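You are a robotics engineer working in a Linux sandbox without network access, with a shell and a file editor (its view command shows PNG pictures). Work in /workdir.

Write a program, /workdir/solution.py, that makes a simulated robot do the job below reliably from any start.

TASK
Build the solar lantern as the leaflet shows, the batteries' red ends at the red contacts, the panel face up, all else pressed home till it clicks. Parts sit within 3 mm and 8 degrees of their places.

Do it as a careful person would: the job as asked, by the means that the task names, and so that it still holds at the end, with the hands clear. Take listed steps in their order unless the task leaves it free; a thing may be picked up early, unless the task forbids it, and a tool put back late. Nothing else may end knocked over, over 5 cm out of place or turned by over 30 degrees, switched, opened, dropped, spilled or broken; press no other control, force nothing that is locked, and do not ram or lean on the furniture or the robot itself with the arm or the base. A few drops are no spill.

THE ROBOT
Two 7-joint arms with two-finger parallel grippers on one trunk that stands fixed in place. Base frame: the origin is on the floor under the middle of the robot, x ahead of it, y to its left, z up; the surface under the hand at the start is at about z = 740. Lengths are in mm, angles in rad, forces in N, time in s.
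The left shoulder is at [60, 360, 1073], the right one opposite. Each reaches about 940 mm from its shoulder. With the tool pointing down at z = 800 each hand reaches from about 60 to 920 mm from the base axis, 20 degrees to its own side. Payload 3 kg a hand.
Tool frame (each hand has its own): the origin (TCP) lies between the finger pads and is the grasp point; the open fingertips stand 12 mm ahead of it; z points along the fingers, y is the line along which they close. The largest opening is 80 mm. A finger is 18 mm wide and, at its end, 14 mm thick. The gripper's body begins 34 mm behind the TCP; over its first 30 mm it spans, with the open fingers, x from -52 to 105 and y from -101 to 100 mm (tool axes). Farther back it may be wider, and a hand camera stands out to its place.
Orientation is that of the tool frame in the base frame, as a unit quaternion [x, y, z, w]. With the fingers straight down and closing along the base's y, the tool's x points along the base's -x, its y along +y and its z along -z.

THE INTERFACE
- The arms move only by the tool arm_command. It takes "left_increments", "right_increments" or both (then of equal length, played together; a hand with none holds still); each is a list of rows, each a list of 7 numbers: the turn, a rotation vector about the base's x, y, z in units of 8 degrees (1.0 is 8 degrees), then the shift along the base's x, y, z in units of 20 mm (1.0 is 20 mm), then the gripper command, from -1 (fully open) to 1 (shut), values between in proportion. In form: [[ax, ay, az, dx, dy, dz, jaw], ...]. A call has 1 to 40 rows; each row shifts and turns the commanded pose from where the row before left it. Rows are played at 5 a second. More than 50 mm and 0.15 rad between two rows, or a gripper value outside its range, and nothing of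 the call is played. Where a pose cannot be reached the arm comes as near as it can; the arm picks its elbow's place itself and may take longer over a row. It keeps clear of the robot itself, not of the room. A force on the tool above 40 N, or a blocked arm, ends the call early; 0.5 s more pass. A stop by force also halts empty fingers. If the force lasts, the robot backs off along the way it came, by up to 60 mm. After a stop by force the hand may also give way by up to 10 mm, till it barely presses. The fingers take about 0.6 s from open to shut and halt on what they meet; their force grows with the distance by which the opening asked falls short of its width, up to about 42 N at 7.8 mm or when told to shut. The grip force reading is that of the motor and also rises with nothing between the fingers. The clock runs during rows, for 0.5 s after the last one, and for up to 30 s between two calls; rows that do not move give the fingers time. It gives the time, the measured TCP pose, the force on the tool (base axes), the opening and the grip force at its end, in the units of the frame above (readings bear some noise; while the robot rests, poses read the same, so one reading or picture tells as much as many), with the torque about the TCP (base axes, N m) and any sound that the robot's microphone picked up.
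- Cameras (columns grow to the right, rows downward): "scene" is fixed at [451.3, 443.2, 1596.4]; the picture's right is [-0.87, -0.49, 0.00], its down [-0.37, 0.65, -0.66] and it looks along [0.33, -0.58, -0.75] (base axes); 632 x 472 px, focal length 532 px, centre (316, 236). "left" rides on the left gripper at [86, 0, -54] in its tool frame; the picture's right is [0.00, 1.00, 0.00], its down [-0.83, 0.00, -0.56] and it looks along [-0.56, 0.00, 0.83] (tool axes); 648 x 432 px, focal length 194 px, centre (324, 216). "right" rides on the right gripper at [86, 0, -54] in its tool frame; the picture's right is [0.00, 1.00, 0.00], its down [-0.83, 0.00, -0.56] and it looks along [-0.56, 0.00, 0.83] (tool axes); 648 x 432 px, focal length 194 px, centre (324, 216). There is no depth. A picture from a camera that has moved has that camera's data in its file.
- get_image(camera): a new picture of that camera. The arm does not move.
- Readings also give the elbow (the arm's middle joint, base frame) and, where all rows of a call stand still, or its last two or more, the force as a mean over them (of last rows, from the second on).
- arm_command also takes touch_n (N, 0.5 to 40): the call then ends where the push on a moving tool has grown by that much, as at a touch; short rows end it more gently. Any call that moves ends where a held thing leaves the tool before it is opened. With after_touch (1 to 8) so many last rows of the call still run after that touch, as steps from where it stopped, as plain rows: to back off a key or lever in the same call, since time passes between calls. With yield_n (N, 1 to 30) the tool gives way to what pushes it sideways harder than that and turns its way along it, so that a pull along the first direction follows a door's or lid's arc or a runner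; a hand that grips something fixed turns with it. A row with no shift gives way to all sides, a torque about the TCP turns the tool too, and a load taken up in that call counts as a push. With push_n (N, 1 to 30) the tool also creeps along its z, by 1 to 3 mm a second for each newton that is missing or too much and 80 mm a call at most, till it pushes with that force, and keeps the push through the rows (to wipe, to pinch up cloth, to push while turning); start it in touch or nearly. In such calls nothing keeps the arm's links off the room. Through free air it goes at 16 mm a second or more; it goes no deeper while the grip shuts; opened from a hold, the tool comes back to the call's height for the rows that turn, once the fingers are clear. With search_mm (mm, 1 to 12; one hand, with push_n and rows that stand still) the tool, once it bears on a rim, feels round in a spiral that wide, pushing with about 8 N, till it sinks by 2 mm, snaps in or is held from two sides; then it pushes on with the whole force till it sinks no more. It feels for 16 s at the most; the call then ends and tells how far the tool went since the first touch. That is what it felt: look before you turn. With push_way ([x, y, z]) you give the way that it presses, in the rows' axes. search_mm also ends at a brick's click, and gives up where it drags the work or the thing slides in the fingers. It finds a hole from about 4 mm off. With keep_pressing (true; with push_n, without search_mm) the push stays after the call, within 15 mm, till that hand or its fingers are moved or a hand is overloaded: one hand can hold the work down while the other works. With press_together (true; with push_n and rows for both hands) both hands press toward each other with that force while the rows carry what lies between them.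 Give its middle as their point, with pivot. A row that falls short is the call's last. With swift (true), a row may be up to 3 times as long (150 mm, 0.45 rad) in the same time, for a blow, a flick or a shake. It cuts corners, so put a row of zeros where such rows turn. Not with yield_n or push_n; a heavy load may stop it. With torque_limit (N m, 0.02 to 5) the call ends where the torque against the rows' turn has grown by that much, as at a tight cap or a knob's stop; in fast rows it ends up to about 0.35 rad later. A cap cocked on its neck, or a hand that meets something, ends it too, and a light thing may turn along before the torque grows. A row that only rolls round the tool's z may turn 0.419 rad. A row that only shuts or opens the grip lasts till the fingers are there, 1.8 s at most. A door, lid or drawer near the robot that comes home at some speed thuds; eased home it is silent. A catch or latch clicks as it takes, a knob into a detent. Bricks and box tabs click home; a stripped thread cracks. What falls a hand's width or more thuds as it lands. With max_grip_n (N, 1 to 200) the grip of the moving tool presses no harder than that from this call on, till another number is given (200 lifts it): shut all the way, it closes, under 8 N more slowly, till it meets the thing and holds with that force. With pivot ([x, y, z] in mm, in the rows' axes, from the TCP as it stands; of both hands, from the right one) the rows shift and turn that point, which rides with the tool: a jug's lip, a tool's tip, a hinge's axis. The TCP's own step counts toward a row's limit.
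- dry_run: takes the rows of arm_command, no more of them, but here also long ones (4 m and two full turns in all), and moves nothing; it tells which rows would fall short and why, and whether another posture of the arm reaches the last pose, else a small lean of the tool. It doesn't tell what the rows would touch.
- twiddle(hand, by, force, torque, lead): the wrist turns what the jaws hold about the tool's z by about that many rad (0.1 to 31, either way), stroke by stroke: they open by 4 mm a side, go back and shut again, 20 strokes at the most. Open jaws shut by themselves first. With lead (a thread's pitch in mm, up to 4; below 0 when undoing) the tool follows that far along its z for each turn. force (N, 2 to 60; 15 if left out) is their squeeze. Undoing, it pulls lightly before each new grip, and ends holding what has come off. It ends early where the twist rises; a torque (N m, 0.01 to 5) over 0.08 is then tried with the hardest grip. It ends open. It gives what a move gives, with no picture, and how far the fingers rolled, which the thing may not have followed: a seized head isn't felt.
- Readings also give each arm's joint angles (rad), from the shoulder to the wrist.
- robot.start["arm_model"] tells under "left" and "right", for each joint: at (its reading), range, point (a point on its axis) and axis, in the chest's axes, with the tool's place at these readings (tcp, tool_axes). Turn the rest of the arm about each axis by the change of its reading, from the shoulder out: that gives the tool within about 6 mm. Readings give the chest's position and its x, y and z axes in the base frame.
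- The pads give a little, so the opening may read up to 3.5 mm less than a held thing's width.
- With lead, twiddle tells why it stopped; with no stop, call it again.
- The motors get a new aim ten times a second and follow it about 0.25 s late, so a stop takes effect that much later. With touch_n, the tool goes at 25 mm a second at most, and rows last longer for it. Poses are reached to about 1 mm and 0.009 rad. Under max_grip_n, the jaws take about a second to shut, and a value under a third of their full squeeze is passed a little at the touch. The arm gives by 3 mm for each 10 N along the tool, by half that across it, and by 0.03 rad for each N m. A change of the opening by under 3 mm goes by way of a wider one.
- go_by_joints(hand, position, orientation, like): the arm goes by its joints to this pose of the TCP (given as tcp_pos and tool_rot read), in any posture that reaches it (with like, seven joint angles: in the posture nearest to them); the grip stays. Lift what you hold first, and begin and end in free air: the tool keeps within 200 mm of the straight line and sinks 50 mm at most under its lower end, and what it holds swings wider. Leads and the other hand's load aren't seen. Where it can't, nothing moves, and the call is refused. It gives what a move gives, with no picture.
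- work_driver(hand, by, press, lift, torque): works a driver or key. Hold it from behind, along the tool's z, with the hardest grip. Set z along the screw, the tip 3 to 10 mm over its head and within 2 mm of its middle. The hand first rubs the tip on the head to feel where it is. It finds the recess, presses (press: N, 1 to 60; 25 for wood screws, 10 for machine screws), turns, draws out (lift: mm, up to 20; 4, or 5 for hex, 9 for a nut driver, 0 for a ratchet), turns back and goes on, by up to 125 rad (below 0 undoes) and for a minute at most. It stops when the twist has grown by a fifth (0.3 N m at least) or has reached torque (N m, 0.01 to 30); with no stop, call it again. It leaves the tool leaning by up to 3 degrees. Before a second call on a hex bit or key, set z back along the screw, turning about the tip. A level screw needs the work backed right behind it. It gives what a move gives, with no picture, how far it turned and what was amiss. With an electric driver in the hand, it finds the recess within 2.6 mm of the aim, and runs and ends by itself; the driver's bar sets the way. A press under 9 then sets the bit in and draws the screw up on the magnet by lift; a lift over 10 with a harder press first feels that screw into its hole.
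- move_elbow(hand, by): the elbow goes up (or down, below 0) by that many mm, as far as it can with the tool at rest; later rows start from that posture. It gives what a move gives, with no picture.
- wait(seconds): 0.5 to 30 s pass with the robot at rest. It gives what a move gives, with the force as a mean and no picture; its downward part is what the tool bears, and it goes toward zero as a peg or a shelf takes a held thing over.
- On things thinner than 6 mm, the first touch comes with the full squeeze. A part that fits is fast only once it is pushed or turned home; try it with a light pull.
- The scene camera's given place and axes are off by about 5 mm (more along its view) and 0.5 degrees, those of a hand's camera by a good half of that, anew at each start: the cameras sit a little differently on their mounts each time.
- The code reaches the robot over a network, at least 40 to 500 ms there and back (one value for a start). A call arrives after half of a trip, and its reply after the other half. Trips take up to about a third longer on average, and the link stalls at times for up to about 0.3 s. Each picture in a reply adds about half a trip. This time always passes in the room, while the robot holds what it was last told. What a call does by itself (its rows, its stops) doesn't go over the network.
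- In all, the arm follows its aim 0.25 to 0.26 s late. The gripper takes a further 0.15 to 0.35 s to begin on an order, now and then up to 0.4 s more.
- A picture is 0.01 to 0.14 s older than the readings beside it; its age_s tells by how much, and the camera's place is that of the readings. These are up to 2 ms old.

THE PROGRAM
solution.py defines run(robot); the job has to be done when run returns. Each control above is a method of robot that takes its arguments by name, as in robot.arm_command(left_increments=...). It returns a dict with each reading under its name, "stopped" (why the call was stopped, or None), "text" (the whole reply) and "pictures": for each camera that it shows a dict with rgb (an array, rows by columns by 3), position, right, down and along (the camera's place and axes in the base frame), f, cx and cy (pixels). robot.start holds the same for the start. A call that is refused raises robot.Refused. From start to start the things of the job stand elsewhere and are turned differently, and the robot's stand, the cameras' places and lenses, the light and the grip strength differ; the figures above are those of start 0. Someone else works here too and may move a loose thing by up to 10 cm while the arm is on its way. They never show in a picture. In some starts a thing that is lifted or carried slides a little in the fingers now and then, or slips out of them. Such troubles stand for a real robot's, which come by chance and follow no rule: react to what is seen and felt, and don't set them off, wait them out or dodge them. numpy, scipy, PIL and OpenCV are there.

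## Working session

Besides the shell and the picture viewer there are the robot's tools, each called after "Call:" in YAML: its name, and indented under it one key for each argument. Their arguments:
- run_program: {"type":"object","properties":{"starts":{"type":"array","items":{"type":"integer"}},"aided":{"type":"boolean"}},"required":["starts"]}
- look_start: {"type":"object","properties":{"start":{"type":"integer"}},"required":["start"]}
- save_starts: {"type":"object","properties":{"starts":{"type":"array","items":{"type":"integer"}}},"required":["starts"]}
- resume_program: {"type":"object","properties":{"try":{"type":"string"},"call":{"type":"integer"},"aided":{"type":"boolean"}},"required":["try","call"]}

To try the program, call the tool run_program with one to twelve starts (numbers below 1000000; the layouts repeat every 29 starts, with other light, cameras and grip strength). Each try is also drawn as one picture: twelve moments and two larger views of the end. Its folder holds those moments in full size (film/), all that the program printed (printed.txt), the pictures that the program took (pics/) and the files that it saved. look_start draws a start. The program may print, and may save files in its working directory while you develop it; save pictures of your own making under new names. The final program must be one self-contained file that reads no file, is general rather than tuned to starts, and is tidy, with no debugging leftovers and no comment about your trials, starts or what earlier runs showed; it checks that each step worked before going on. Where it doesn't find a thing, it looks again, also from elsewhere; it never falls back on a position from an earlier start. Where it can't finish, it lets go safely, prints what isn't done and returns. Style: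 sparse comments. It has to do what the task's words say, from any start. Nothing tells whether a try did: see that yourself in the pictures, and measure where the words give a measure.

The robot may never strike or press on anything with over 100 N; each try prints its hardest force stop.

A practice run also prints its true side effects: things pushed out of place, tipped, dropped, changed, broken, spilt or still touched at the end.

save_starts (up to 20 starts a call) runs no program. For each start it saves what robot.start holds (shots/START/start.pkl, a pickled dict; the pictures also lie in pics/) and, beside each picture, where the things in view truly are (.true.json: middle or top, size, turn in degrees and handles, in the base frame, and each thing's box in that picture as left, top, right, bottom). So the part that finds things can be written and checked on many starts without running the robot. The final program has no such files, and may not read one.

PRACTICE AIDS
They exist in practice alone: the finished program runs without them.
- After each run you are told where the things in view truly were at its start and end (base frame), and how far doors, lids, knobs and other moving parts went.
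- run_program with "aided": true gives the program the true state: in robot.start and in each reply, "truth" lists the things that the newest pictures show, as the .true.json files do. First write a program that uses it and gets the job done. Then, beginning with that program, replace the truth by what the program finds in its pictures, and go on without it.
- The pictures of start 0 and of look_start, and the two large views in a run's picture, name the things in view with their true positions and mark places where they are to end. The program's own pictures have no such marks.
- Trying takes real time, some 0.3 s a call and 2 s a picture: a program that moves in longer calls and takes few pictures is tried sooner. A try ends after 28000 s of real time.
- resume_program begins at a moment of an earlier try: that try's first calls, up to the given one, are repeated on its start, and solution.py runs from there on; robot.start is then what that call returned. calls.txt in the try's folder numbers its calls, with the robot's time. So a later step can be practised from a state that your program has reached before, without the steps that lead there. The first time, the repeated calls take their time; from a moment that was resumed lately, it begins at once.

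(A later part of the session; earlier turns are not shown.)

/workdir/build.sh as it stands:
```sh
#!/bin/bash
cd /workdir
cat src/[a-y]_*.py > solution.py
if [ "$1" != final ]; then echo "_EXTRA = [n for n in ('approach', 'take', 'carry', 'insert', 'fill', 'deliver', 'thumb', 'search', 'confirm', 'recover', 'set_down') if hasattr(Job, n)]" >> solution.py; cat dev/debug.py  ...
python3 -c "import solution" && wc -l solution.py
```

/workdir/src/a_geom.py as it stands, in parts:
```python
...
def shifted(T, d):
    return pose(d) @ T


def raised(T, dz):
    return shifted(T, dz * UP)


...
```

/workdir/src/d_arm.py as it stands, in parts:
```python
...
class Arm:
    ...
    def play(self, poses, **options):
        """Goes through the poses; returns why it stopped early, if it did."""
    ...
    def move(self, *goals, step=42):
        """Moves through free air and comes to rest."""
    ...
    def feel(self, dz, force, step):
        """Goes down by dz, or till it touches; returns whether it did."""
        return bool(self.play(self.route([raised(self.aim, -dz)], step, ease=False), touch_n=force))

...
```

```bash
cd /workdir && cat src/c_vision.py
```

```text
# ---------------------------------------------------------------- seeing

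MOUNT = pose((86, 0, -54), (0, -34.25, 0)) @ spin(90)
LAST_ROW = 358
FLAT = (20, 20, 0.01, 0.01, 0.01, 20)
STILL = np.zeros((1, 3))


def ramp(v, lo, hi):
    return np.clip((v - lo) / (hi - lo), 0, 1)


class Camera:
    """What is learnt of a hand's camera: the error of its mount and the table's tint in it."""

    def __init__(self):
        self.fix, self.offset, self.count, self.tint = np.eye(4), np.zeros(3), 0, None


class Picture:
    def __init__(self, camera, shot, tcp, robot):
        self.camera, self.robot, self.f = camera, robot, shot['f']
        self.centre = np.array([shot['cx'], shot['cy']]) - 0.5
        self.given = pose(shot['position'])
        axes = np.stack([shot['right'], shot['down'], shot['along']], 1)
        self.given[:3, :3] = Rotation.from_matrix(axes).as_matrix()
        camera.count += 1
        camera.offset += (tcp - (self.given @ inv(MOUNT))[:3, 3] - camera.offset) / camera.count
        self.image = cv2.GaussianBlur(shot['rgb'][:LAST_ROW, :, :3].astype(np.float32), (0, 0), 0.6)
        self.size = np.array(self.image.shape[1::-1])
        self.maps = self.colour_maps()

    @property
    def T(self):
        T = self.given @ self.camera.fix
        T[:3, 3] += self.camera.offset
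        return T

    @property
    def eye(self):
        return self.T[:3, 3]

    def project(self, points):
        q = apply(inv(self.T), points)
        return q[..., :2] / np.maximum(q[..., 2:], 1) * self.f + self.centre

    def rays(self, uv):
        return np.c_[(uv - self.centre) / self.f, np.ones(len(uv))] @ self.T[:3, :3].T

    def inside(self, uv, margin=0):
        return ((uv >= margin) & (uv <= self.size - 1 - margin)).all(-1)

    def colour_maps(self):
        """How far each pixel is of each colour, judged against the table's own colour."""
        log = np.log(self.image + 4)
        tone = np.stack([log[..., 0] - log[..., 1], log[..., 2] - log[..., 1]], -1)
        light = log.mean(2)
        x, y = np.mgrid[545:900:6, -520:320:6].reshape(2, -1)
        uv = self.project(np.c_[x, y, 0 * x + TABLE])
        u, v = np.round(uv[self.inside(uv)]).astype(int).T
        if self.camera.tint is None:
            self.camera.tint = np.median(tone[v, u], 0)
        tint, level = self.camera.tint, np.median(light)
        for _ in range(3):
            wood = np.linalg.norm(tone[v, u] - tint, axis=1) < 0.04
            if wood.sum() > 50:
                tint, level = np.median(tone[v, u][wood], 0), np.median(light[v, u][wood])
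        a, b = np.moveaxis(tone - tint, 2, 0)
        maps = np.zeros((ANY + 1,) + a.shape, np.float32)
        maps[GREEN] = ramp(-a, 0.13, 0.28) * ramp(-b, -0.14, -0.04)
        maps[GOLD] = ramp(-b, 0.1, 0.3) * ramp(a, -0.2, -0.05) * ramp(-b - a, -0.1, 0.05)
        maps[RED] = ramp(a, 0.15, 0.4) * (1 - maps[GOLD])
        maps[BLUE] = ramp(b, 0.2, 0.3) * ramp(-a, 0.06, 0.12)
        plain = 1 - maps.max(0)
        maps[DARK] = plain * ramp(level - light, 0.45, 0.8)
        maps[PALE] = plain * ramp(b, 0.035, 0.075) * ramp(light - level, -1.1, -0.7)
        maps[WOOD] = np.clip(1 - maps.sum(0), 0, 1)
        return maps

    def read(self, colours, points):
        uv = self.project(points)
        u, v = np.moveaxis(np.clip(np.round(uv), 0, self.size - 1).astype(int), -1, 0)
        return np.where(self.inside(uv), self.maps[colours, v, u], 0.4)

    def hidden(self, points, others):
        return (self.robot.grown(2) + others.grown(0.7)).cast(self.eye, points)[0] < 0.99


def likeness(solids, key, pictures, others, shifts=STILL, count=800):
    """How well the colours agree with the solids at each shift, and how much of them is in view."""
    agree, area = np.zeros((ANY + 1, len(shifts))), np.zeros(ANY + 1)
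    share = 0
    for pic in pictures:
        eye = pic.eye
        uv = pic.project(solids.grown(5).corners())
        lo, hi = np.maximum(uv.min(0), -250), np.minimum(uv.max(0), pic.size + 250)
        if (hi < np.maximum(lo + 2, 0)).any() or (lo > pic.size).any():
            continue
        step = max(1.0, np.sqrt((hi - lo).prod() / count))
        uv = np.mgrid[lo[0]:hi[0]:step, lo[1]:hi[1]:step].reshape(2, -1).T
        rays = pic.rays(uv)
        outer = solids.grown(5).cast(eye, eye + rays)[0]
        uv, rays, outer = (a[np.isfinite(outer)] for a in (uv, rays, outer))
        depth, colour = solids.cast(eye, eye + rays)
        skin = np.isfinite(depth)
        points = eye + rays * np.where(skin, depth, outer)[:, None]
        seen = pic.inside(uv) & ~pic.hidden(points, others)
        halo = seen & np.isinf(solids.grown(1).cast(eye, points)[0]) & (others.cast(eye, points)[1] != key)
        share = max(share, (seen & skin).sum() / max(skin.sum(), 1))
        use = seen & skin & (colour != ANY) | halo
        values = pic.read(np.where(skin, colour, key)[use], points[use] + shifts[:, None])
        for c in np.unique(colour[use]):
            agree[c] += values[:, colour[use] == c].sum(1) * step ** 2
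            area[c] += (colour[use] == c).sum() * step ** 2
    if not area[1:].any():
        return np.zeros(len(shifts)), 0
    mean = agree / np.maximum(area, 1e-9)[:, None]
    weight = np.sqrt(area[1:])
    return weight @ mean[1:] / weight.sum() * (1 - 0.8 * mean[WOOD]), share


def outline(solids, eye, step):
    """Points and directions along the solids' edges, and along the rods' sides as the eye sees them."""
    points, ways = [], []
    for T, half, is_rod in zip(solids.T, solids.half, solids.rod):
        if is_rod:
            a = np.linspace(0, 2 * np.pi, int(np.clip(2 * np.pi * half[0] / step, 8, 24)), endpoint=False)
            for end in (1, -1) if half[2] > 0.5 else (1,):
                points.append(apply(T, np.c_[np.cos(a), np.sin(a), 0 * a + end] * half))
                ways.append(np.c_[-np.sin(a), np.cos(a), 0 * a] @ T[:3, :3].T)
            o = (eye - T[:3, 3]) @ T[:3, :3]
            a = np.arctan2(o[1], o[0]) + np.array([1, -1]) * np.arccos(min(1, half[0] / (np.hypot(*o[:2]) + 1e-9)))
            lines = [(2, np.c_[np.cos(a), np.sin(a), 0 * a])]
        else:
            lines = [(k, np.insert(SIGNS, k, 0, axis=1)) for k in range(3)]
        for k, starts in lines:
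            along = np.linspace(-1, 1, int(min(2 * half[k] / step + 0.65, 30)) + 2)[1:-1]
            q = (starts[:, None] + along[:, None] * np.eye(3)[k]).reshape(-1, 3)
            points.append(apply(T, q * half))
            ways.append(np.tile(T[:3, k], (len(q), 1)))
    return np.concatenate(points), np.concatenate(ways)


def clear_edges(solids, pic, others):
    """The edge points that the picture should show plainly, their normals in it, and on which side the open air is."""
    eye = pic.eye
    points, ways = outline(solids, eye, 3.5 * np.linalg.norm(solids.T[0, :3, 3] - eye) / pic.f)
    uv = pic.project(points)
    keep = pic.inside(uv, 5) & (solids.grown(-0.04).cast(eye, points)[0] > 0.9995) & ~pic.hidden(points, others)
    points, ways, uv = points[keep], ways[keep], uv[keep]
    normals = unit(pic.project(points + 0.1 * ways) - uv)[:, ::-1] * (1, -1)
    depth = apply(inv(pic.T), points)[:, 2:]
    (t1, c1), (t2, c2), (_, w1), (_, w2) = (
        solids.cast(eye, eye + pic.rays(uv + s * normals) * depth) for s in (0.8, -0.8, 3.5, -3.5))
    crease = (np.abs(1 / t1 + 1 / t2 - 2) > 0.4 / pic.f) & (w1 == c1) & (w2 == c2) & (c1 != WOOD)
    keep = (c1 != c2) | crease
    return points[keep], uv[keep], normals[keep], (1.0 * np.isinf(t1) - np.isinf(t2))[keep]


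def find_edges(pic, uv, normals, radius):
    """The offset along each normal to a strong edge near by, and that edge's strength."""
    s = np.arange(-radius - 1, radius + 1.01, 0.25)
    profile = 0
    for side in (-0.7, 0, 0.7):
        q = uv[:, None] + s[:, None] * normals[:, None] + side * (normals[:, None, ::-1] * (1, -1))
        profile = profile + cv2.remap(pic.image, q.astype(np.float32), None, cv2.INTER_CUBIC) / 3
    slope, s = np.linalg.norm(profile[:, 4:] - profile[:, :-4], axis=2), s[2:-2]
    peak = np.zeros(slope.shape, bool)
    peak[:, 1:-1] = (slope[:, 1:-1] >= slope[:, 2:]) & (slope[:, 1:-1] > slope[:, :-2])
    i = np.clip((slope * peak * np.exp(-0.5 * (s / radius) ** 2)).argmax(1), 1, len(s) - 2)
    k = np.arange(len(uv))
    a, b, c = slope[k, i - 1], slope[k, i], slope[k, i + 1]
    return s[i] + 0.25 * np.clip(0.5 * (a - c) / (a - 2 * b + c - 1e-9), -1, 1), b * peak[k, i]


def fit(things, pictures, others, spread=FLAT, frame=None, camera=None, radii=(4, 2.5, 1.5, 1.5), leeway=1e-3):
    """Moves the things (and corrects the camera, if given) till their edges match the pictures.

    spread tells how far a thing may shift and turn along the frame's axes and about its origin.
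    With leeway it may seem a little fatter or nearer in each picture, so that depth comes from crossing views.
    """
    n = 6 * len(things)
    prior = 1 / np.r_[np.tile(spread, len(things)), (3, 3, 3, 0.6, 0.6, 0.6) if camera else np.full(6, 1e-3),
                      leeway * np.tile((0.5, 0.03), len(pictures))] ** 2
    gone = np.zeros(len(prior))
    if camera:
        gone[n:n + 6] = np.r_[camera.fix[:3, 3], turn_between(np.eye(4), camera.fix)]
    axes = np.eye(3) if frame is None else frame[:3, :3]
    for radius in radii:
        pivots = [t.middle() if frame is None else frame[:3, 3] for t in things]
        rows, offsets = [np.zeros((0, len(prior)))], [np.zeros(0)]
        for (k, thing), (j, pic) in itertools.product(enumerate(things), enumerate(pictures)):
            screens = join(t.solids() for t in things if t is not thing) + others
            points, uv, normals, air = clear_edges(thing.solids(), pic, screens)
            if not len(points):
                continue
            offset, strength = find_edges(pic, uv, normals, radius)
            q = apply(inv(pic.T), points)
            g = np.c_[normals, -(normals * q[:, :2]).sum(1) / q[:, 2]] * pic.f / q[:, 2:]
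            way = g @ pic.T[:3, :3].T
            J = np.zeros((len(q), len(prior)))
            J[:, 6 * k:6 * k + 6] = np.c_[way @ axes, np.radians(np.cross(points - pivots[k], way) @ axes)]
            J[:, n:n + 6] = -np.c_[g, np.radians(np.cross(q, g))]
            J[:, n + 6 + 2 * j:n + 8 + 2 * j] = np.c_[air, way @ (thing.middle() - pic.eye)]
            rows.append(J[strength > 6])
            offsets.append(offset[strength > 6])
        J, offset, step = np.vstack(rows), np.concatenate(offsets), np.zeros(len(prior))
        for scale in (radius, radius / 2, radius / 3, radius / 4, radius / 4):
            weighted = J.T / (1 + ((offset - J @ step) / scale) ** 2)
            step = np.linalg.solve(weighted @ J + np.diag(prior), weighted @ offset - prior * gone)
        gone[:n + 6] += step[:n + 6]
        for thing, pivot, x in zip(things, pivots, step[:n].reshape(-1, 6)):
            thing.put(shifted(turned(thing.T, axes @ x[3:], pivot), axes @ x[:3]))
        if camera:
            camera.fix = camera.fix @ pose(step[n:n + 3], step[n + 3:n + 6])


def edges_met(solids, pictures, others):
    """The share of the edges that the pictures show where they should be."""
    met = []
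    for pic in pictures:
        _, uv, normals, _ = clear_edges(solids, pic, others)
        if len(uv):
            offset, strength = find_edges(pic, uv, normals, 1.5)
            met += list((np.abs(offset) < 0.8) & (strength > 6))
    return sum(met) / max(len(met), 12)


def square(reach, step):
    g = np.arange(-round(reach / step), round(reach / step) + 1) * step
    return np.array([(x, y, 0.0) for x in g for y in g])


def best_near(thing, guesses, pictures, others, shifts, rays=800):
    """The likeness and pose of the best match among the guesses and their shifts."""
    best, solids = (0, guesses[0]), thing.solids(np.eye(4))
    for guess in guesses:
        score, share = likeness(solids.moved(guess), thing.kind.key, pictures, others, shifts, rays)
        score = score * min(1, share / 0.5) - 1e-4 * np.linalg.norm(shifts, axis=1)
        if score.max() > best[0]:
            best = (score.max(), shifted(guess, shifts[score.argmax()]))
    return best


def settle(thing, pictures, others, reach=8, spread=FLAT):
    """Fits a thing that is about where it is thought to be; returns how sure the match is."""
    yaws = (0, -4, 4, -8, 8) if thing.kind.period or thing.T[2, 2] < 0.5 else (0,)
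    guesses = [turned(thing.T, yaw * UP, thing.middle()) for yaw in yaws]
    thing.put(best_near(thing, guesses, pictures, others, square(reach, reach / 5))[1])
    fit([thing], pictures, others, spread)
    score, share = likeness(thing.solids(), thing.kind.key, pictures, others)
    return score[0] * min(1, share / 0.3) * min(1, 0.4 + edges_met(thing.solids(), pictures, others))


def sureness(thing, pictures, others):
    """How well a thing's colours and edges agree with the pictures; each that shows enough of it counts alike."""
    solids = thing.solids()
    scores, shares = zip(*(likeness(solids, thing.kind.key, [pic], others) for pic in pictures))
    scores = [(score[0] + edges_met(solids, [pic], others)) / 2 for score, pic in zip(scores, pictures)]
    return np.average(scores, weights=np.minimum(shares, 0.3) + 1e-6)


def in_fingers(part, holder, pictures, others):
    """Fits a held part, which may have slid or swung between the pads; returns how sure the match is."""
    axes, before, rough = holder[:3, :3], part.T, []
    coarse, fine = (square(*size)[:, (0, 2, 1)] @ axes.T for size in ((14, 14), (7, 1.75)))
    for swing, slide in itertools.product(np.arange(-30, 31, 3 if part.kind is POST else 7.5), coarse):
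        T = shifted(turned(before, swing * axes[:, 1], holder[:3, 3]), slide)
        solids = part.solids(T)
        score = sum(likeness(solids, part.kind.key, [pic], others, fine, 250)[0] for pic in pictures)
        rough.append((score.max(), shifted(T, fine[score.argmax()])))
    best = (-1, before)
    for T in [before] + [T for _, T in sorted(rough, key=lambda r: -r[0])[:5]]:
        part.put(T)
        for _ in range(1 if T is before else 2):
            fit([part], pictures, others, (1.5, 0.7, 1.5, 0.4, 2, 0.4), holder, leeway=1)
        sure = sureness(part, pictures, others) + 0.04 * (T is before)
        if sure > best[0]:
            best = (sure, part.T)
    part.put(best[1])
    return best[0]


def seeds(colour, height, pictures, others, cell=50):
    """Places where unexplained pixels of a colour lie, each with the picture that shows most of them."""
    found = {}
    for pic in pictures:
        v, u = np.nonzero(pic.maps[colour, ::2, ::2] > 0.5)
        rays = pic.rays(2.0 * np.c_[u, v])
        rays = rays[rays[:, 2] < -0.25]
        points = pic.eye + rays * ((height - pic.eye[2]) / rays[:, 2:])
        points = points[(np.abs(points[:, :2] - (790, -100)) < (270, 520)).all(1)]
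        t, behind = others.grown(4).cast(pic.eye, points)
        points = points[(t > 0.95) & (behind != colour) & np.isinf(pic.robot.grown(3).cast(pic.eye, points)[0])]
        cells, counts = np.unique(np.round(points[:, :2] / cell).astype(int), axis=0, return_counts=True)
        for c, count in zip(map(tuple, cells), counts):
            if count >= 3 and count > found.get(c, (0,))[0]:
                found[c] = (count, pic)
    return [(np.array(c) * cell, pic) for c, (_, pic) in found.items()]


def hunt(thing, lies, pictures, others, allowed=None):
    """Looks all over the table for a thing that lies in one of the given ways; returns how sure the find is."""
    rough = []
    for T in lies:
        period = thing.kind.period if T[2, 2] > 0.5 else 360
        solids = thing.solids(T)
        spot = solids.T[solids.colour == thing.kind.hint, :3, 3].mean(0)
        for place, pic in seeds(thing.kind.hint, spot[2], pictures, others):
            guesses = [pose(np.r_[place, spot[2]], yaw * UP) @ shifted(T, -spot) for yaw in range(0, period or 1, 15)]
            rough.append(best_near(thing, guesses, [pic], NOTHING, square(35, 7), 300) + (pic,))
    best, tried = (0, thing.T), []
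    for score, T, pic in sorted(rough, key=lambda r: -r[0]):
        if len(tried) == 6 or score < 0.2:
            break
        if any(np.abs(T - other)[:3].max() < 0.1 for other in tried) or thing.solids(T).gap(others) < -12:
            continue
        tried.append(T)
        thing.put(T)
        settle(thing, [pic], others)
        sure = settle(thing, pictures, others, reach=4)
        if sure > best[0] and thing.solids().gap(others) > -4 and (allowed is None or allowed(thing)):
            best = (sure, thing.T)
    thing.put(best[1])
    return best[0]


def find_leaflet(pictures, others):
    """The leaflet stands at the back and faces the robot; its lower part shows against the table."""
    lower = LEAFLET.solids.T[0] @ pose((0, 0, -90))
    lower = Thing(Kind('', box(PALE, 210, 2, 62).moved(lower), PALE, 360), np.eye(4))
    guesses = [pose((x, y, TABLE), (0, 0, yaw)) for x in (870, 970) for y in (-110, 0, 110) for yaw in range(-126, -53, 6)]
    lower.put(best_near(lower, guesses, pictures, others, square(56, 8))[1])
    return settle(lower, pictures, others, reach=12), Thing(LEAFLET, lower.T)
```

```bash
cd /workdir && ls dev runs && cat dev/debug.py dev/x_pull.py dev/x_pop.py dev/pl.sh dev/sm.py dev/lib.py; cat runs/015_start9/printed.txt | cut -c1-260
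```

```text
dev:
base0.py
base1.py
debug.py
ex1.py
ex2.py
ex3.py
ex4.py
lib.py
meas.py
pl.sh
sm.py
tr.py
view.py
x_align.py
x_pop.py
x_pull.py

runs:
003_start0
004_start18
005_start18
006_start18
007_start18
008_start3
009_start18
010_start1
010_start2
010_start5
011_start1
011_start17
011_start18
011_start2
012_start1
012_start18
012_start2
013_start1
013_start10
013_start2
013_start4
013_start6
013_start7
013_start8
013_start9
014_start1
014_start2
014_start4
014_start6
014_start7
014_start9
015_start9


# ======== practice-only wrapper
import pickle, time, traceback
np.set_printoptions(suppress=True, precision=1, linewidth=220)
_NAMES = {'lantern foot': FOOT, 'lantern solar panel': PANEL, 'red-ended battery': BATTERY, 'lamp unit': LAMP, 'opal shade': SHADE, 'corner post': POST, 'lantern roof': ROOF, 'panel frame': FRAME, 'post holder': HOLDER, 'parts rest': REST}
_MID = {FOOT: 16.5, PANEL: 1.5, BATTERY: 7, LAMP: 34, SHADE: 36, POST: 59, ROOF: 13.5, FRAME: 8.5, HOLDER: 12.5, REST: 7.5}
_shots, _dbg = [], {'tag': '', 'truth': None, 'job': None, 't0': time.time()}
def _yaw(T): return np.degrees(np.arctan2(T[1, 0], T[0, 0]))
def _log(*a): print(f"[{_dbg['job'].state['time']:.0f}|{time.time() - _dbg['t0']:.0f}]", *a, flush=True)
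def _err(th):
    c = apply(th.T, (0, 0, _MID.get(th.kind, 0))); s = f"{th.kind.name} at {c} yaw {_yaw(th.T):.1f} tilt {np.degrees(np.arccos(min(1, th.T[2, 2]))):.1f}"
    tt = [t for t in _dbg['truth'] or [] if _NAMES.get(t['name']) is th.kind]
    if tt:
        t = min(tt, key=lambda t: np.linalg.norm(c - t['centre'])); per = th.kind.period or 1e-6
        s += f" ERR {c - t['centre']} yaw {(_yaw(th.T) - t['yaw'] + per / 2) % per - per / 2:.1f} truetilt {t['tilt']}"
    return s
def _wrap(cls, name, after=None, tag=True):
    f = getattr(cls, name) if cls else globals()[name]
    def g(*a, **k):
        old = _dbg['tag']
        if tag: _dbg['tag'] = name
        try: r = f(*a, **k)
        except Trouble as e:
            if not getattr(e, 'said', 0): _log('TROUBLE in', name, e); e.said = 1
            raise
        finally: _dbg['tag'] = old
        if after: after(r, *a, **k)
        return r
    setattr(cls, name, g) if cls else globals().__setitem__(name, g)
class _Spy:
    def __init__(s, r): s._r = r; s.n = 0
    def __getattr__(s, k):
        v = getattr(s._r, k)
        if k in ('start', 'Refused'): return v
        def g(**kw):
            rep = v(**kw); s.n += 1
            if k == 'get_image':
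                _dbg['truth'] = rep.get('truth'); _dbg['shot'] = dict(rep['pictures'][kw['camera']])
            if k == 'dry_run' and 'fall short' in rep['text']: _log('dry', rep['text'][:200])
            if k == 'arm_command':
                h = [x for x in HANDS if x + '_increments' in kw][0]; o = {a: b for a, b in kw.items() if 'incr' not in a and a != 'push_way'}
                if o or rep.get('heard') or rep['stopped']:
                    _log(f"   #{s.n} {h[0]} {o} at {rep[h + '_tcp_pos']} F {rep[h + '_wrist_force']} w {rep[h + '_grip_width']} {rep.get('heard') or ''} {(rep['stopped'] or '').replace('the force on the tool changed by as much as was asked', 'touch')[:70 if 'as much as' not in (rep['stopped'] or '') else 38]}")
            return rep
        return g
def _looked(pic, job, arm):
    s = _dbg['shot']; s.update(tag=f"{len(_shots)}_{_dbg['tag']}", cam=arm.hand, truth=_dbg['truth'], fix=arm.camera.fix.copy(), offset=arm.camera.offset.copy(), tint=arm.camera.tint,
        state={k: v for k, v in job.state.items() if k not in ('pictures', 'text', 'truth', 'arm_model')}, call=job.robot.n,
        things=[(t.kind.name, t.T.copy(), job.things.index(t.carrier) if t.carrier else None, any(a.held is t for a in job.arms)) for t in job.things])
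    s['rgb'] = cv2.imencode('.png', s['rgb'])[1]; _shots.append(s)
_wrap(Job, 'look', _looked, tag=False)
def _surveyed(r, job):
    for a in job.arms: _log('fix', a.hand, a.camera.fix[:3, 3], turn_between(np.eye(4), a.camera.fix) * 10, a.camera.offset)
    for t in job.things:
        if not t.carrier: _log('  ', _err(t))
_wrap(Job, 'survey', _surveyed)
_wrap(Job, 'choose', lambda r, job, *a: _log(f"PLAN {r.part.kind.name} {r.arm.hand} last={r.seat is not None} cost {r.cost:.1f} lean {tilt(r.part.T @ r.grasp):.0f} to {r.goal[:3, 3]} call {job.robot.n}"))
_wrap(Job, 'locate', lambda r, job, th, *a: th.carrier or _log(f"  pic {len(_shots) - 1} sure {_dbg.get('sure', 0):.2f}", _err(th)), tag=False)
_wrap(None, 'settle', lambda r, *a, **k: _dbg.__setitem__('sure', r), tag=False)
_wrap(None, 'hunt', lambda r, th, *a, **k: _dbg['tag'] != 'survey' and _log(f'  hunt {r:.2f}', _err(th)), tag=False)
_wrap(None, 'in_fingers', lambda r, *a, **k: _dbg.__setitem__('held', r), tag=False)
_wrap(Job, 'measure', lambda r, job, plan, *a, **k: (arm := plan.arm, _log(f"  pic {len(_shots) - 1} foot {_dbg.get('sure', 0):.2f}", _err(job.foot)[5:]), _log(f"     held {_dbg['held']:.2f} w {arm.width} slid {(inv(arm.grasp) @ _dbg['grasp'])[:3, 3]} {turn_between(np.eye(4), inv(arm.grasp) @ _dbg['grasp'])}", _err(arm.held))), tag=False)
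_wrap(Job, 'take', lambda r, job, plan: _dbg.__setitem__('grasp', plan.arm.grasp), tag=False)
_wrap(Job, 'watch', lambda r, job, plan: _log('  watch', [(h.T[:3, 3], round(heading(h.T)), round(tilt(h.T))) for h in r[1:]], 'worker', round(heading(plan.arm.T))), tag=False)
_wrap(None, 'sureness', lambda r, *a, **k: _dbg.__setitem__('ness', r), tag=False)
_wrap(Job, 'confirm', lambda r, job, plan, arms: _log(f"  CONFIRM {r} clicked {plan.arm.clicked} sure {_dbg['ness']:.2f} misfit {plan.part.misfit(job.target(plan)):.1f}", _err(plan.part)), tag=False)
for _n in _EXTRA: _wrap(Job, _n)
_run, _init = run, Job.__init__
def _init2(job, robot): _dbg['job'] = job; _init(job, robot)
Job.__init__ = _init2
def run(robot):
    try: _run(_Spy(robot))
    except Exception: traceback.print_exc(file=__import__('sys').stdout)
    finally:
        pickle.dump(_shots, open('shots.pkl', 'wb')); _log('END pictures', len(_shots), 'calls', _dbg['job'].robot.n); print(' ' * 3000 + '.')


_ins = Job.insert
def _ins2(job, plan, arms):
    _ins(job, plan, arms)
    arm = plan.arm
    if plan.part.kind in (SHADE, ROOF, LAMP, FRAME):
        T = arm.aim
        arm.move(raised(T, 6), step=1.5); job.look(arms[-1])
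        _log('PULL', plan.part.kind.name, job.robot.wait(seconds=1)[arm.hand + '_wrist_force'], [(t['name'][-5:], t['centre'][2]) for t in _dbg['truth'] if abs(t['centre'][0] - job.foot.T[0, 3]) + abs(t['centre'][1] - job.foot.T[1, 3]) < 100])
        arm.feel(8, 3, 1); arm.push(10, 5); arm.push(1, 5)
Job.insert = _ins2


def run(robot):
    st = dict(robot.start); arm = Arm(robot, 'left', st); arm.opening = 0
    def say(tag): print(tag, 'z', st['left_tcp_pos'][2], 'F', st['left_wrist_force'], 'T', st['left_wrist_torque'], st.get('heard') or '', flush=True)
    def push(F, n=5, **o): arm.play([arm.aim] * n, push_n=F, push_way=[0, 0, -1], **o); say(f'push {F} {o}')
    def pull():
        push(1); arm.move(raised(arm.aim, 4), step=1); say('lifted')
        print('PULL', [(t['name'][-5:], t['centre'][2]) for t in robot.get_image(camera='right')['truth'] if t['name'][-4:] in ('foot', 'unit', 'hade')])
        arm.feel(8, 1.5, 0.5); say('back')
    arm.feel(20, 1.5, 0.8); say('touch')
    seen = 0
    for F in (2, 4, 6, 8, 10, 12, 14, 17, 20, 25, 30):
        push(F, 8)
        if st.get('heard'):
            print(st['text'][:900] if not seen else ''); seen += 1
            pull()
    pull()
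    print(' ' * 100)
#!/bin/bash
# pl.sh run : the log without tracebacks
grep -v -E '^  (File|  )|^ *\.?$|^Traceback' /workdir/runs/$1/printed.txt | sed -e 's/ truetilt 0$//' -e 's/ tilt 0.0 / /' -e "s/, 'yield_n': 2//" -e 's/stopped in row [0-9]* ([a-z]* hand): //' -e 's/  */ /g' | cut -c1-${2:-170}
import sys,re,glob
import numpy as np
def nums(s): return [float(x) for x in re.findall(r'-?\d+\.?\d*',s)]
for d in sorted(glob.glob(f'/workdir/runs/{sys.argv[1]}*')):
    out=[]; cur=''
    for l in open(d+'/printed.txt'):
        l=re.sub(r' +',' ',l.rstrip())
        if 'PLAN' in l:
            m=re.search(r'\[(\d+)\|.*PLAN (\w+ ?\w*?) (left|right) last=(\w+) cost (\S+) lean (\d+).*call (\d+)',l)
            out.append(f"\n  #{m[7]} {m[2][:5]} {m[3][0]}{'' if m[4]=='True' else ' RELAY'} {m[6]}°" if len(sys.argv)>2 else f" |{m[2][:2]}{m[3][0]}{'' if m[4]=='True' else 'R'}")
        elif ' held ' in l:
            sl=nums(re.search(r'slid (.*?)\] [a-z]',l)[1]); e=re.search(r'ERR \[(.*?)\]',l)
            if max(abs(sl[0]),abs(sl[2]))>3.5 or abs(sl[4])>4: 
                t=f" slid({sl[0]:.0f},{sl[2]:.0f},{sl[4]:.0f}°)"
                if t not in out[-2:]: out.append(t)
            if e and np.abs(nums(e[1])).max()>1.7: out.append(' E('+','.join(f'{x:.0f}' for x in nums(e[1]))+')')
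        elif 'watch []' in l: out.append(' NOWATCH')
        elif "'touch_n': 3}" in l: out.append(' t'+('*' if 'snap' in l else ''))
        elif 'push_n' in l and ('snap' in l or 'pop' in l): out.append(''.join({'snap':'*','pop':'p'}[w] for w in re.findall('snap|pop',l)))
        elif 'thud' in l or 'left the' in l or 'slip' in l and '#' in l: out.append(' {'+l[l.index('#'):][:4]+l[l.index(' w ')+2:][:60]+'}')
        elif 'CONFIRM' in l:
            m=re.search(r'CONFIRM (\w+) clicked (\w+) sure (\S+) misfit (\S+)',l)
            if m[1]=='False' or float(m[4])>2.2: out.append(f" C({m[1][0]},{m[3]},{m[4]})")
        elif 'TROUBLE' in l: out.append(' !'+l[l.index('TROUBLE')+11:][:45]+'!')
        elif 'hunt' in l:
            m=re.search(r'hunt (\S+) (\w+)',l); out.append(f' h({m[2][:3]} {m[1]})')
        elif 'Error' in l or l.startswith('Not done') or 'Refused' in l: out.append(' '+l[:150])
        elif 'END' in l: out.append(' END '+l.split(']')[0][1:])
    print(d.split('/')[-1],''.join(out)[:1300])
import sys,time; sys.path.insert(0,'/workdir/dev')
import glob
for f in sorted(glob.glob('/workdir/src/[a-y]_*.py')): exec(compile(open(f).read(),f,'exec'))
from view import sheet,crop
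from tr import *
np.set_printoptions(suppress=True,precision=2,linewidth=200)
NAMES={'lantern foot':FOOT,'lantern solar panel':PANEL,'red-ended battery':BATTERY,'lamp unit':LAMP,'opal shade':SHADE,'corner post':POST,'lantern roof':ROOF,'panel frame':FRAME,'post holder':HOLDER,'parts rest':REST,'leaflet':LEAFLET}
def tool_of(s,h):
    T=pose(s[h+'_tcp_pos']); T[:3,:3]=Rotation.from_quat(s[h+'_tool_rot']).as_matrix(); return T
def picture(cam,shot,s,h):
    p=Picture(cam,shot,np.array(s[h+'_tcp_pos']),join(gripper(s[k+'_grip_width']).moved(tool_of(s,k)) for k in HANDS)[np.arange(18)!=(7 if h=='left' else 16)]); p.rgb=shot['rgb']; return p
def yaw_of(T): return np.degrees(np.arctan2(T[1,0],T[0,0]))
def draw(pic,things,others=NOTHING,c=None,half=None,size=500,k=2,tag=''):
    if c is None: o=np.zeros(2); im=cv2.resize(pic.rgb,None,fx=k,fy=k,interpolation=cv2.INTER_CUBIC); sh=.5
    else:
        u=pic.project(np.array(c)[None])[0]; r=half*pic.f/apply(inv(pic.T),c)[2]; k=size/2/r; o=u-r; sh=0
        im=cv2.warpAffine(pic.rgb,np.array([[k,0,-o[0]*k],[0,k,-o[1]*k]]),(size,size),flags=cv2.INTER_CUBIC)
    for t in things:
        P,uv,n,_=clear_edges(t.solids(),pic,others+join(x.solids() for x in things if x is not t))
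        for q in (uv+sh-o)*k-sh: cv2.circle(im,(int(q[0]*16),int(q[1]*16)),16,(255,0,255),-1,cv2.LINE_AA,4)
    cv2.putText(im,tag,(5,20),0,0.6,(255,0,255),2)
    return im
KINDS={k.name:k for k in NAMES.values()}
def shots(run):
    S=pickle.load(open(f'/workdir/runs/{run}/shots.pkl','rb')); return S
def rebuild(s):
    s=dict(s); s['rgb']=cv2.imdecode(s['rgb'],cv2.IMREAD_UNCHANGED)
    cam=Camera(); cam.tint=s['tint']; p=picture(cam,s,s['state'],s['cam']); cam.fix=s['fix'].copy(); cam.offset=s['offset'].copy(); cam.count=50
    p.robot=gripper(s['state'][s['cam']+'_grip_width']).moved(tool_of(s['state'],s['cam']))[:-2]+join(gripper(s['state'][k+'_grip_width']).moved(tool_of(s['state'],k)) for k in HANDS if k!=s['cam'])
    p.tag=s['tag']; p.truth=s['truth']; p.tool=tool_of(s['state'],s['cam']); p.state=s['state']
    p.things=[Thing(KINDS[n],T.copy()) for n,T,c,h in s['things']]; p.held=None
    for t,(n,T,c,h) in zip(p.things,s['things']):
        if c is not None: t.ride(p.things[c])
        if h: p.held=t
    return p
def oth(p,*ths):
    out=[t for th in ths for t in th.family()]
    return join(t.kind.solids.moved(t.T) for t in p.things if t not in out)
def near(p,kind,to=None):
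    to=p.tool[:3,3] if to is None else to
    return min((t for t in p.things if t.kind is kind),key=lambda t:np.linalg.norm(t.middle()[:2]-to[:2]))
def dims(make,par,groups,free_pose=(1,1,0,0,0,1),radii=(4,3,2,1.5,1.5,1.5),quiet=False):
    """groups: list of [T, [(pic,others),...], free_pose?]; fits par and each T."""
    keys=list(par); par=dict(par)
    for radius in radii:
        S0=make(par); dS=[make({**par,k:par[k]+.01}) for k in keys]; rows=[]; offs=[]; n=len(keys)+6*len(groups)
        for gi,g in enumerate(groups):
            T=g[0]
            for pic,others in g[1]:
                W=S0.moved(T); P,uv,N,_=clear_edges(W,pic,others)
                if not len(P): continue
                q=np.einsum('mji,mnj->mni',W.T[:,:3,:3],P[None]-W.T[:,None,:3,3])/W.half[:,None]
                aq=np.abs(q); srt=np.sort(aq,2)
                rad=np.hypot(q[...,0],q[...,1])
                e=np.where(W.rod[:,None],np.abs(rad-1)+np.maximum(aq[...,2]-1,0)*5,np.abs(srt[...,2]-1)+np.abs(srt[...,1]-1))
                own=e.argmin(0); qq=q[own,np.arange(len(P))]
                off,st=find_edges(pic,uv,N,radius)
                c=apply(inv(pic.T),P); gg=np.c_[N,-(N*c[:,:2]).sum(1)/c[:,2]]*pic.f/c[:,2:]; way=gg@pic.T[:3,:3].T
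                J=np.zeros((len(P),n))
                for k,S in enumerate(dS):
                    M=S.moved(T); P2=np.einsum('nij,nj->ni',M.T[own,:3,:3],qq*M.half[own])+M.T[own,:3,3]
                    J[:,k]=((P2-P)/.01*way).sum(1)
                J[:,len(keys)+6*gi:len(keys)+6*gi+6]=np.c_[way,np.radians(np.cross(P-T[:3,3],way))]*np.array(g[2] if len(g)>2 else free_pose)
                rows.append(J[st>6]); offs.append(off[st>6])
        J=np.vstack(rows); off=np.concatenate(offs); x=np.zeros(n)
        for sc in (radius,radius/2,radius/3,radius/4,radius/4):
            Wt=J.T/(1+((off-J@x)/sc)**2); H=Wt@J+np.eye(n)*.5; x=np.linalg.solve(H,Wt@off)
        for k,key in enumerate(keys): par[key]+=x[k]
        for gi,g in enumerate(groups):
            d=x[len(keys)+6*gi:][:6]; g[0]=shifted(turned(g[0],d[3:],g[0][:3,3]),d[:3])
    sd=np.sqrt(np.diag(np.linalg.inv(H)))*.4
    print('med',np.median(abs(off-J@x)).round(2),len(off),' '.join(f'{k}={par[k]:.2f}±{s:.2f}' for k,s in zip(keys,sd)))
    if not quiet:
        for g in groups: print('   ',g[0][:3,3],round(yaw_of(g[0]),1))
    return par
touch z 845.7 F [-0.3, 0.0, -0.1] T [0.04, 0.01, -0.03] 
push 2 {} z 840.8 F [-0.2, 1.3, -0.7] T [0.01, -0.01, -0.06] 
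push 4 {} z 839.5 F [-1.3, 3.1, 4.5] T [0.19, 0.11, -0.05] snap
time: 256.2
left_tcp_pos: [706.8, -75.9, 839.5]
left_tool_rot: [0.139, 0.989, -0.006, 0.044]
left_wrist_force: [-1.3, 3.1, 4.5]
left_mean force: [-0.77, 2.21, 2.89]
left_wrist_torque: [0.19, 0.11, -0.05]
left_grip_width: 53.6
left_finger_force: 31.4
left_joint angles: [0.953, 1.079, -0.571, 1.145, 0.562, 0.981, 0.086]
left_elbow: [275.3, 131.8, 1160.3]
right_tcp_pos: [663.8, -230.6, 901.3]
right_tool_rot: [-0.571, 0.747, 0.206, 0.27]
right_wrist_force: [-0.2, -0.2, -0.6]
right_mean force: [-0.08, -0.04, 0.23]
right_wrist_torque: [-0.01, 0.0, 0.02]
right_grip_width: 79.9
right_finger_force: 0.0
right_joint angles: [-1.187, 1.426, 1.381, 2.058, -1.105, 0.738, -0.681]
right_elbow: [251.6, -621.8, 1104.0]
left joints allow a turn about the tool's z of: [4.189, -2.094]
chest position: [-0.1, 0.2, 1073.1]
chest axes: [[1.0, 0.0, 0.0001], [0.0, 1.0, -0.0001], [-0.0001, 0.0001, 1.0]]
heard: snap
push 1 {} z 839.5 F [0.3, 2.5, -1.1] T [0.15, 0.07, -0.06] snap
lifted z 843.2 F [-0.2, 0.2, -4.5] T [-0.04, -0.02, -0.01] snap
PULL [(' foot', 760.0), (' unit', 794.0), ('shade', 822.0)]
back z 839.5 F [-0.5, 0.2, -1.2] T [0.01, 0.04, -0.01] snap
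push 6 {} z 839.5 F [-2.0, 1.1, 4.3] T [0.08, 0.1, 0.03] snap

push 1 {} z 839.5 F [-0.1, -0.3, -0.2] T [0.01, 0.03, -0.02] snap
lifted z 841.4 F [0.1, -0.3, -5.5] T [-0.01, 0.03, -0.01] snap
PULL [(' foot', 759.0), (' unit', 792.0), ('shade', 820.0)]
back z 839.4 F [0.0, -0.3, -1.3] T [-0.01, 0.05, -0.04] snap
push 8 {} z 839.4 F [-2.6, 1.8, 7.5] T [0.1, 0.12, 0.0] snap

push 1 {} z 839.4 F [-0.6, 0.0, 0.1] T [0.01, 0.01, 0.0] snap
lifted z 841.6 F [0.5, -0.9, -4.4] T [-0.04, 0.01, -0.03] snap
PULL [(' foot', 759.0), (' unit', 792.0), ('shade', 820.0)]
back z 839.4 F [-0.4, 0.6, -0.5] T [0.0, 0.05, 0.0] snap
push 10 {} z 839.3 F [-0.4, 2.5, 10.1] T [0.11, 0.17, 0.01] snap

push 1 {} z 839.4 F [1.1, -1.3, 1.1] T [0.02, 0.01, 0.01] snap
lifted z 841.5 F [0.0, -0.2, -5.2] T [-0.01, 0.03, 0.02] snap
PULL [(' foot', 758.0), (' unit', 792.0), ('shade', 820.0)]
back z 839.3 F [0.4, 0.0, -0.1] T [-0.02, 0.01, 0.03] snap
push 12 {} z 839.2 F [-3.2, 0.8, 11.9] T [0.13, 0.18, 0.03] snap

push 1 {} z 839.3 F [1.7, -3.3, -0.1] T [-0.03, -0.01, -0.02] snap
lifted z 840.6 F [0.9, 0.5, -5.5] T [0.01, -0.02, -0.04] snap
PULL [(' foot', 758.0), (' unit', 791.0), ('shade', 819.0)]
back z 839.3 F [-0.7, 0.4, -1.7] T [0.0, -0.01, -0.03] snap
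push 14 {} z 839.1 F [-5.2, 3.8, 13.0] T [0.13, 0.19, 0.04] pop

push 1 {} z 839.2 F [-0.1, -0.2, 0.2] T [-0.02, -0.07, 0.04] pop
lifted z 843.3 F [0.7, 0.3, -0.9] T [-0.03, -0.02, -0.03] pop
PULL [(' foot', 756.0), (' unit', 794.0), ('shade', 822.0)]
back z 840.5 F [-0.7, -0.4, -0.5] T [-0.03, -0.01, 0.02] pop
push 17 {} z 839.3 F [-6.5, 4.8, 15.6] T [0.17, 0.17, 0.07] pop

push 1 {} z 839.4 F [0.4, 0.6, 1.3] T [-0.02, -0.08, 0.02] pop
lifted z 843.7 F [0.0, 0.1, -1.2] T [0.01, 0.0, -0.02] pop
PULL [(' foot', 756.0), (' unit', 794.0), ('shade', 823.0)]
back z 840.5 F [0.2, 1.1, 0.5] T [0.03, 0.03, -0.03] pop
push 20 {} z 838.9 F [-7.7, 5.0, 20.3] T [0.16, 0.2, 0.08] pop

push 1 {} z 839.0 F [-0.7, 0.1, -0.1] T [0.0, -0.02, 0.0] pop
lifted z 842.6 F [0.2, -0.6, -0.6] T [0.01, -0.02, 0.02] pop
PULL [(' foot', 756.0), (' unit', 793.0), ('shade', 822.0)]
back z 840.5 F [0.4, -0.3, -0.1] T [0.01, 0.0, -0.01] pop
push 25 {} z 839.3 F [-8.7, 7.7, 25.0] T [0.16, 0.14, -0.01] pop

push 1 {} z 839.5 F [1.0, -0.5, 0.4] T [0.02, -0.05, 0.01] pop
lifted z 843.5 F [-0.1, 0.0, -0.8] T [-0.02, -0.02, -0.05] pop
PULL [(' foot', 756.0), (' unit', 794.0), ('shade', 822.0)]
back z 840.4 F [-0.3, 0.8, -0.5] T [-0.02, -0.03, -0.03] pop
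push 30 {} z 838.9 F [-9.5, 7.7, 30.9] T [0.18, 0.05, 0.04] pop

push 1 {} z 839.1 F [0.8, -2.3, 2.9] T [-0.1, -0.26, -0.01] pop
lifted z 842.1 F [-0.5, -0.1, -0.3] T [0.03, -0.04, -0.01] pop
PULL [(' foot', 756.0), (' unit', 793.0), ('shade', 821.0)]
back z 840.0 F [-0.6, 0.2, -0.2] T [-0.02, -0.04, -0.02] pop
push 1 {} z 840.0 F [0.6, -0.1, 1.6] T [0.01, -0.03, -0.04] pop
lifted z 844.1 F [0.6, 0.8, -0.7] T [0.02, -0.04, 0.03] pop
PULL [(' foot', 756.0), (' unit', 795.0), ('shade', 823.0)]
back z 840.4 F [-0.3, 0.1, 0.7] T [0.0, 0.01, -0.04] pop
                                                                                                    
```

```bash
cd /workdir && cat > dev/x_base.py <<'EOF'


class X:
    def __init__(s, robot, hand, other):
        s.r, s.h, s.o = robot, hand, other
        s.st = dict(robot.start); s.arm = Arm(robot, hand, s.st); s.arm.opening = 0; s.heard = ''
    def say(s, tag):
        s.heard = s.st.pop('heard', '') or ''
        print(tag, 'p', s.st[s.h + '_tcp_pos'], 'F', s.st[s.h + '_wrist_force'], 'M', s.st.get(s.h + '_mean force'), 'T', s.st[s.h + '_wrist_torque'], 'w', s.arm.width, s.heard, flush=True)
        s.st.pop(s.h + '_mean force', None)
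    def push(s, F, n=8, **o): s.arm.play([s.arm.aim] * n, push_n=F, push_way=[0, 0, -1], **o); s.say(f'push {F} {o}')
    def zs(s): return [(t['name'][-5:], t['centre'][2]) for t in s.r.get_image(camera=s.o)['truth'] if t['name'][-4:] in ('foot', 'unit', 'hade', 'roof', 'post', 'rame', 'anel', 'tery')]
    def pull(s, up=4):
        s.push(1); s.arm.move(raised(s.arm.aim, up), step=1); s.say('lifted')
        print('PULL', s.zs())
        s.arm.feel(up + 4, 1.5, 0.5); s.say('back')
EOF
cat > dev/x_a.py <<'EOF'

def run(robot):
    x = X(robot, 'left', 'right'); arm = x.arm
    arm.feel(20, 1.5, 0.8); x.say('touch')
    for F in (2, 3, 4, 6, 10, 12, 14, 17, 20, 25, 30):
        x.push(F, 10, yield_n=1)
        if 'pop' in x.heard: break
    x.pull()
    if 'pop' not in x.heard:
        x.push(8, 10, yield_n=1)
        for k in range(12):
            arm.play([shifted(arm.aim, (0, 0.7, 0)), shifted(arm.aim, (0, 0.7, 0)), shifted(arm.aim, (0, 0.7, 0))]); x.say('side')
            if x.heard: break
    print(' ' * 100)
EOF
cat dev/x_base.py dev/x_a.py > /tmp/x.py && ./build.sh /tmp/x.py; dev/pl.sh 014_start9 200 | grep -E "PLAN|PULL|snap|pop" | head -70
```

```text
1356 solution.py
[46|98] PLAN battery right last=True cost 5.9 lean 10 to [719.6 -78.1 760. ] call 23
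[96|143] #44 r {'push_n': 12} at [720.2, -76.5, 774.5] F [0.5, -0.7, 10.9] w 13.1 snap 
[110|157] PLAN battery left last=True cost 3.5 lean 0 to [689.8 -70.2 760. ] call 51
[146|200] #72 l {'push_n': 12} at [689.5, -72.2, 773.8] F [-2.0, 0.9, 12.2] w 13.0 snap 
[162|214] PLAN lamp unit right last=True cost 8.4 lean 20 to [705.7 -75.2 756. ] call 79
[194|255] #101 r {'push_n': 15} at [705.6, -75.2, 811.9] F [0.1, -0.3, 14.8] w 16.8 snap 
[201|264] PULL lamp unit [0.2, 0.2, -5.5] [(' foot', 761.0), ('ttery', 772.0), ('ttery', 772.0), (' unit', 795.0)]
[218|285] PLAN shade left last=True cost 2.5 lean 5 to [705.5 -75.6 782. ] call 114
[251|333] #135 l {'push_n': 15} at [707.0, -75.9, 839.3] F [0.5, 0.5, 12.1] w 53.6 snap, pop 
[258|344] PULL shade [0.7, -1.1, -1.2] [(' foot', 756.0), ('ttery', 767.0), ('ttery', 767.0), (' unit', 795.0), ('shade', 823.0)]
[276|365] PLAN post right last=True cost 2.2 lean 0 to [ 734.3 -127.2 744. ] call 148
[314|413] #170 r {'push_n': 10} at [734.9, -127.3, 847.8] F [-0.4, -3.6, 9.9] w 7.4 snap 
[331|427] PLAN post right last=True cost 2.2 lean 0 to [ 653.2 -103.4 744. ] call 177
[361|469] #197 r {'touch_n': 3} at [653.6, -103.9, 848.5] F [-0.1, -0.9, -1.2] w 7.1 snap touch;
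[380|487] PLAN post right last=True cost 2.7 lean 5 to [757.6 -46.8 744. ] call 205
[410|526] #225 r {'touch_n': 3} at [757.9, -46.8, 847.1] F [0.8, -0.3, -0.1] w 7.4 snap touch;
[428|540] PLAN post right last=True cost 3.2 lean 5 to [676.4 -22.8 744. ] call 233
[464|585] #254 r {'push_n': 10} at [676.7, -23.1, 848.1] F [-2.0, -0.5, 9.2] w 7.5 snap 
[480|598] PLAN roof right last=True cost 2.5 lean 0 to [705.4 -75.4 847.5] call 261
[516|643] #283 r {'push_n': 20} at [706.0, -75.8, 874.8] F [-0.8, 0.1, 18.1] w 43.4 snap, pop, snap 
[522|654] PULL roof [0.8, -0.1, -0.7] [(' foot', 756.0), ('ttery', 767.0), ('ttery', 767.0), (' unit', 790.0), ('shade', 824.0), (' post', 803.0), (' post', 803.0), (' post', 803.0), (' post', 803.0),
[541|668] PLAN solar panel right last=True cost 2.1 lean 0 to [705.1 -75.7 870.3] call 296
[594|726] PLAN panel frame right last=True cost 1.8 lean 0 to [704.9 -75.5 860.5] call 328
[627|770] #348 r {'touch_n': 3} at [705.5, -75.5, 876.1] F [0.6, -0.5, 0.9] w 57.6 snap touch;
[637|785] PULL panel frame [1.1, 0.9, -1.7] [(' foot', 756.0), ('panel', 876.0), ('ttery', 767.0), ('ttery', 767.0), (' unit', 790.0), ('shade', 822.0), (' post', 803.0), (' post', 803.0), (' post', 8
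```

Call:
resume_program:
  try: "014_start9"
  call: 133
  aided: true

```text
start 9: the program ran to its end; ended at 285 s after 21 calls; force stops 0; side effects: sl shade is still touched; picture: runs/016_start9/film.png
truly, at the start (base frame, mm): lantern foot middle [705.0, -74.0, 756.0], turned -106.0 degrees; lantern solar panel middle [647.0, 105.0, 756.0], turned -76.0 degrees; red-ended battery middle [621.0, 206.0, 753.0], turned 14.0 degrees; red-ended battery middle [633.0, 162.0, 753.0], turned 14.0 degrees; lamp unit middle [844.0, -30.0, 774.0], turned -109.0 degrees; opal shade middle [754.0, 193.0, 776.0], turned -105.0 degrees; corner post middle [803.0, -299.0, 804.0], turned -71.0 degrees; corner post middle [816.0, -337.0, 804.0], turned -71.0 degrees; corner post middle [829.0, -375.0, 804.0], turned -71.0 degrees; corner post middle [842.0, -413.0, 804.0], turned -71.0 degrees; lantern roof middle [673.0, -259.0, 754.0], turned -98.0 degrees; panel frame middle [715.0, -397.0, 748.0], turned -89.0 degrees; parts rest middle [636.0, 148.0, 747.0], turned -76.0 degrees
truly, at the end (base frame, mm): lantern foot middle [705.0, -73.0, 756.0], turned -106.0 degrees; lantern solar panel middle [647.0, 105.0, 756.0], turned -76.0 degrees; lamp unit middle [705.0, -72.0, 790.0], turned -106.0 degrees; opal shade middle [705.0, -72.0, 818.0], turned -106.0 degrees; corner post middle [803.0, -299.0, 804.0], turned -71.0 degrees; corner post middle [816.0, -337.0, 804.0], turned -71.0 degrees; corner post middle [829.0, -375.0, 804.0], turned -71.0 degrees; corner post middle [842.0, -413.0, 804.0], turned -71.0 degrees; lantern roof middle [673.0, -259.0, 754.0], turned -98.0 degrees; panel frame middle [715.0, -397.0, 748.0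], turned -89.0 degrees; parts rest middle [636.0, 148.0, 747.0], turned -76.0 degrees; post holder middle [822.0, -356.0, 752.0], turned -71.0 degrees; leaflet middle [1058.0, 28.0, 873.0], turned -75.0 degrees
touch p [706.9, -76.0, 845.7] F [-0.3, 0.0, -0.1] M None T [0.04, 0.01, -0.03] w 53.6 
push 2 {'yield_n': 1} p [706.7, -75.9, 840.5] F [-0.6, -0.4, 1.6] M [-0.1, 0.77, 0.07] T [0.02, -0.04, -0.02] w 53.6 
push 3 {'yield_n': 1} p [706.6, -75.9, 840.3] F [0.1, -0.6, 2.8] M [-0.12, 0.08, 2.51] T [0.01, 0.02, 0.02] w 53.6 
push 4 {'yield_n': 1} p [706.7, -76.0, 839.2] F [0.4, 1.0, 3.0] M [0.21, 0.58, 3.05] T [0.08, 0.04, 0.02] w 53.6 snap, pop
push 1 {} p [706.4, -76.0, 839.2] F [0.9, -0.9, 1.9] M [0.56, 0.03, 1.08] T [0.03, 0.05, 0.03] w 53.6 
lifted p [706.4, -76.1, 842.7] F [0.2, -1.1, -0.4] M None T [0.01, 0.0, 0.01] w 53.6 
PULL [(' foot', 756.0), ('panel', 756.0), (' unit', 793.0), ('shade', 821.0), (' post', 804.0), (' post', 804.0), (' post', 804.0), (' post', 804.0), (' roof', 754.0), ('frame', 748.0)]
back p [706.4, -75.8, 841.6] F [0.0, -0.2, -1.1] M None T [0.04, -0.01, 0.03] w 53.6 
push 8 {'yield_n': 1} p [706.7, -76.2, 839.3] F [0.2, -0.3, 8.0] M [-0.06, 0.42, 6.25] T [0.09, 0.14, -0.02] w 53.6 
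side p [706.7, -76.2, 839.3] F [-0.1, -0.7, 7.3] M [0.5, -0.1, 8.3] T [0.07, 0.15, 0.0] w 53.6 
side p [706.6, -76.0, 839.3] F [0.7, -1.7, 8.1] M [1.54, -2.27, 8.19] T [0.04, 0.13, -0.01] w 53.6 
side p [706.7, -76.0, 839.3] F [-1.1, -1.6, 8.1] M [-0.99, -1.53, 8.55] T [0.08, 0.13, 0.02] w 53.6 
side p [706.7, -75.7, 839.3] F [-0.3, -1.8, 8.2] M [-0.24, -3.11, 8.26] T [0.04, 0.11, 0.01] w 53.6 
side p [706.8, -75.7, 839.3] F [0.3, -4.2, 9.1] M [-0.56, -3.31, 7.97] T [0.05, 0.08, 0.01] w 53.6 
side p [706.5, -75.3, 839.3] F [2.3, -3.8, 9.0] M [1.94, -3.56, 8.08] T [0.07, 0.07, 0.03] w 53.6 
side p [706.5, -74.7, 839.2] F [0.6, -5.2, 8.0] M [1.14, -5.21, 7.69] T [-0.05, 0.13, 0.03] w 53.6 
side p [706.5, -74.5, 839.3] F [0.1, -5.3, 8.2] M [0.67, -5.34, 7.67] T [-0.1, 0.13, 0.09] w 53.6 
side p [706.5, -74.0, 839.4] F [1.7, -7.2, 7.1] M [1.75, -7.14, 7.35] T [-0.13, 0.13, 0.07] w 53.6 
side p [706.4, -73.7, 839.4] F [1.9, -7.7, 7.4] M [1.8, -7.06, 6.58] T [-0.19, 0.08, 0.08] w 53.6 
side p [705.9, -71.9, 839.7] F [2.2, -6.2, 7.1] M [1.45, -6.5, 6.88] T [-0.2, 0.08, 0.08] w 53.6 
side p [706.1, -71.7, 839.7] F [0.7, -7.6, 6.9] M [-0.04, -7.09, 7.01] T [-0.21, 0.18, 0.07] w 53.6
```

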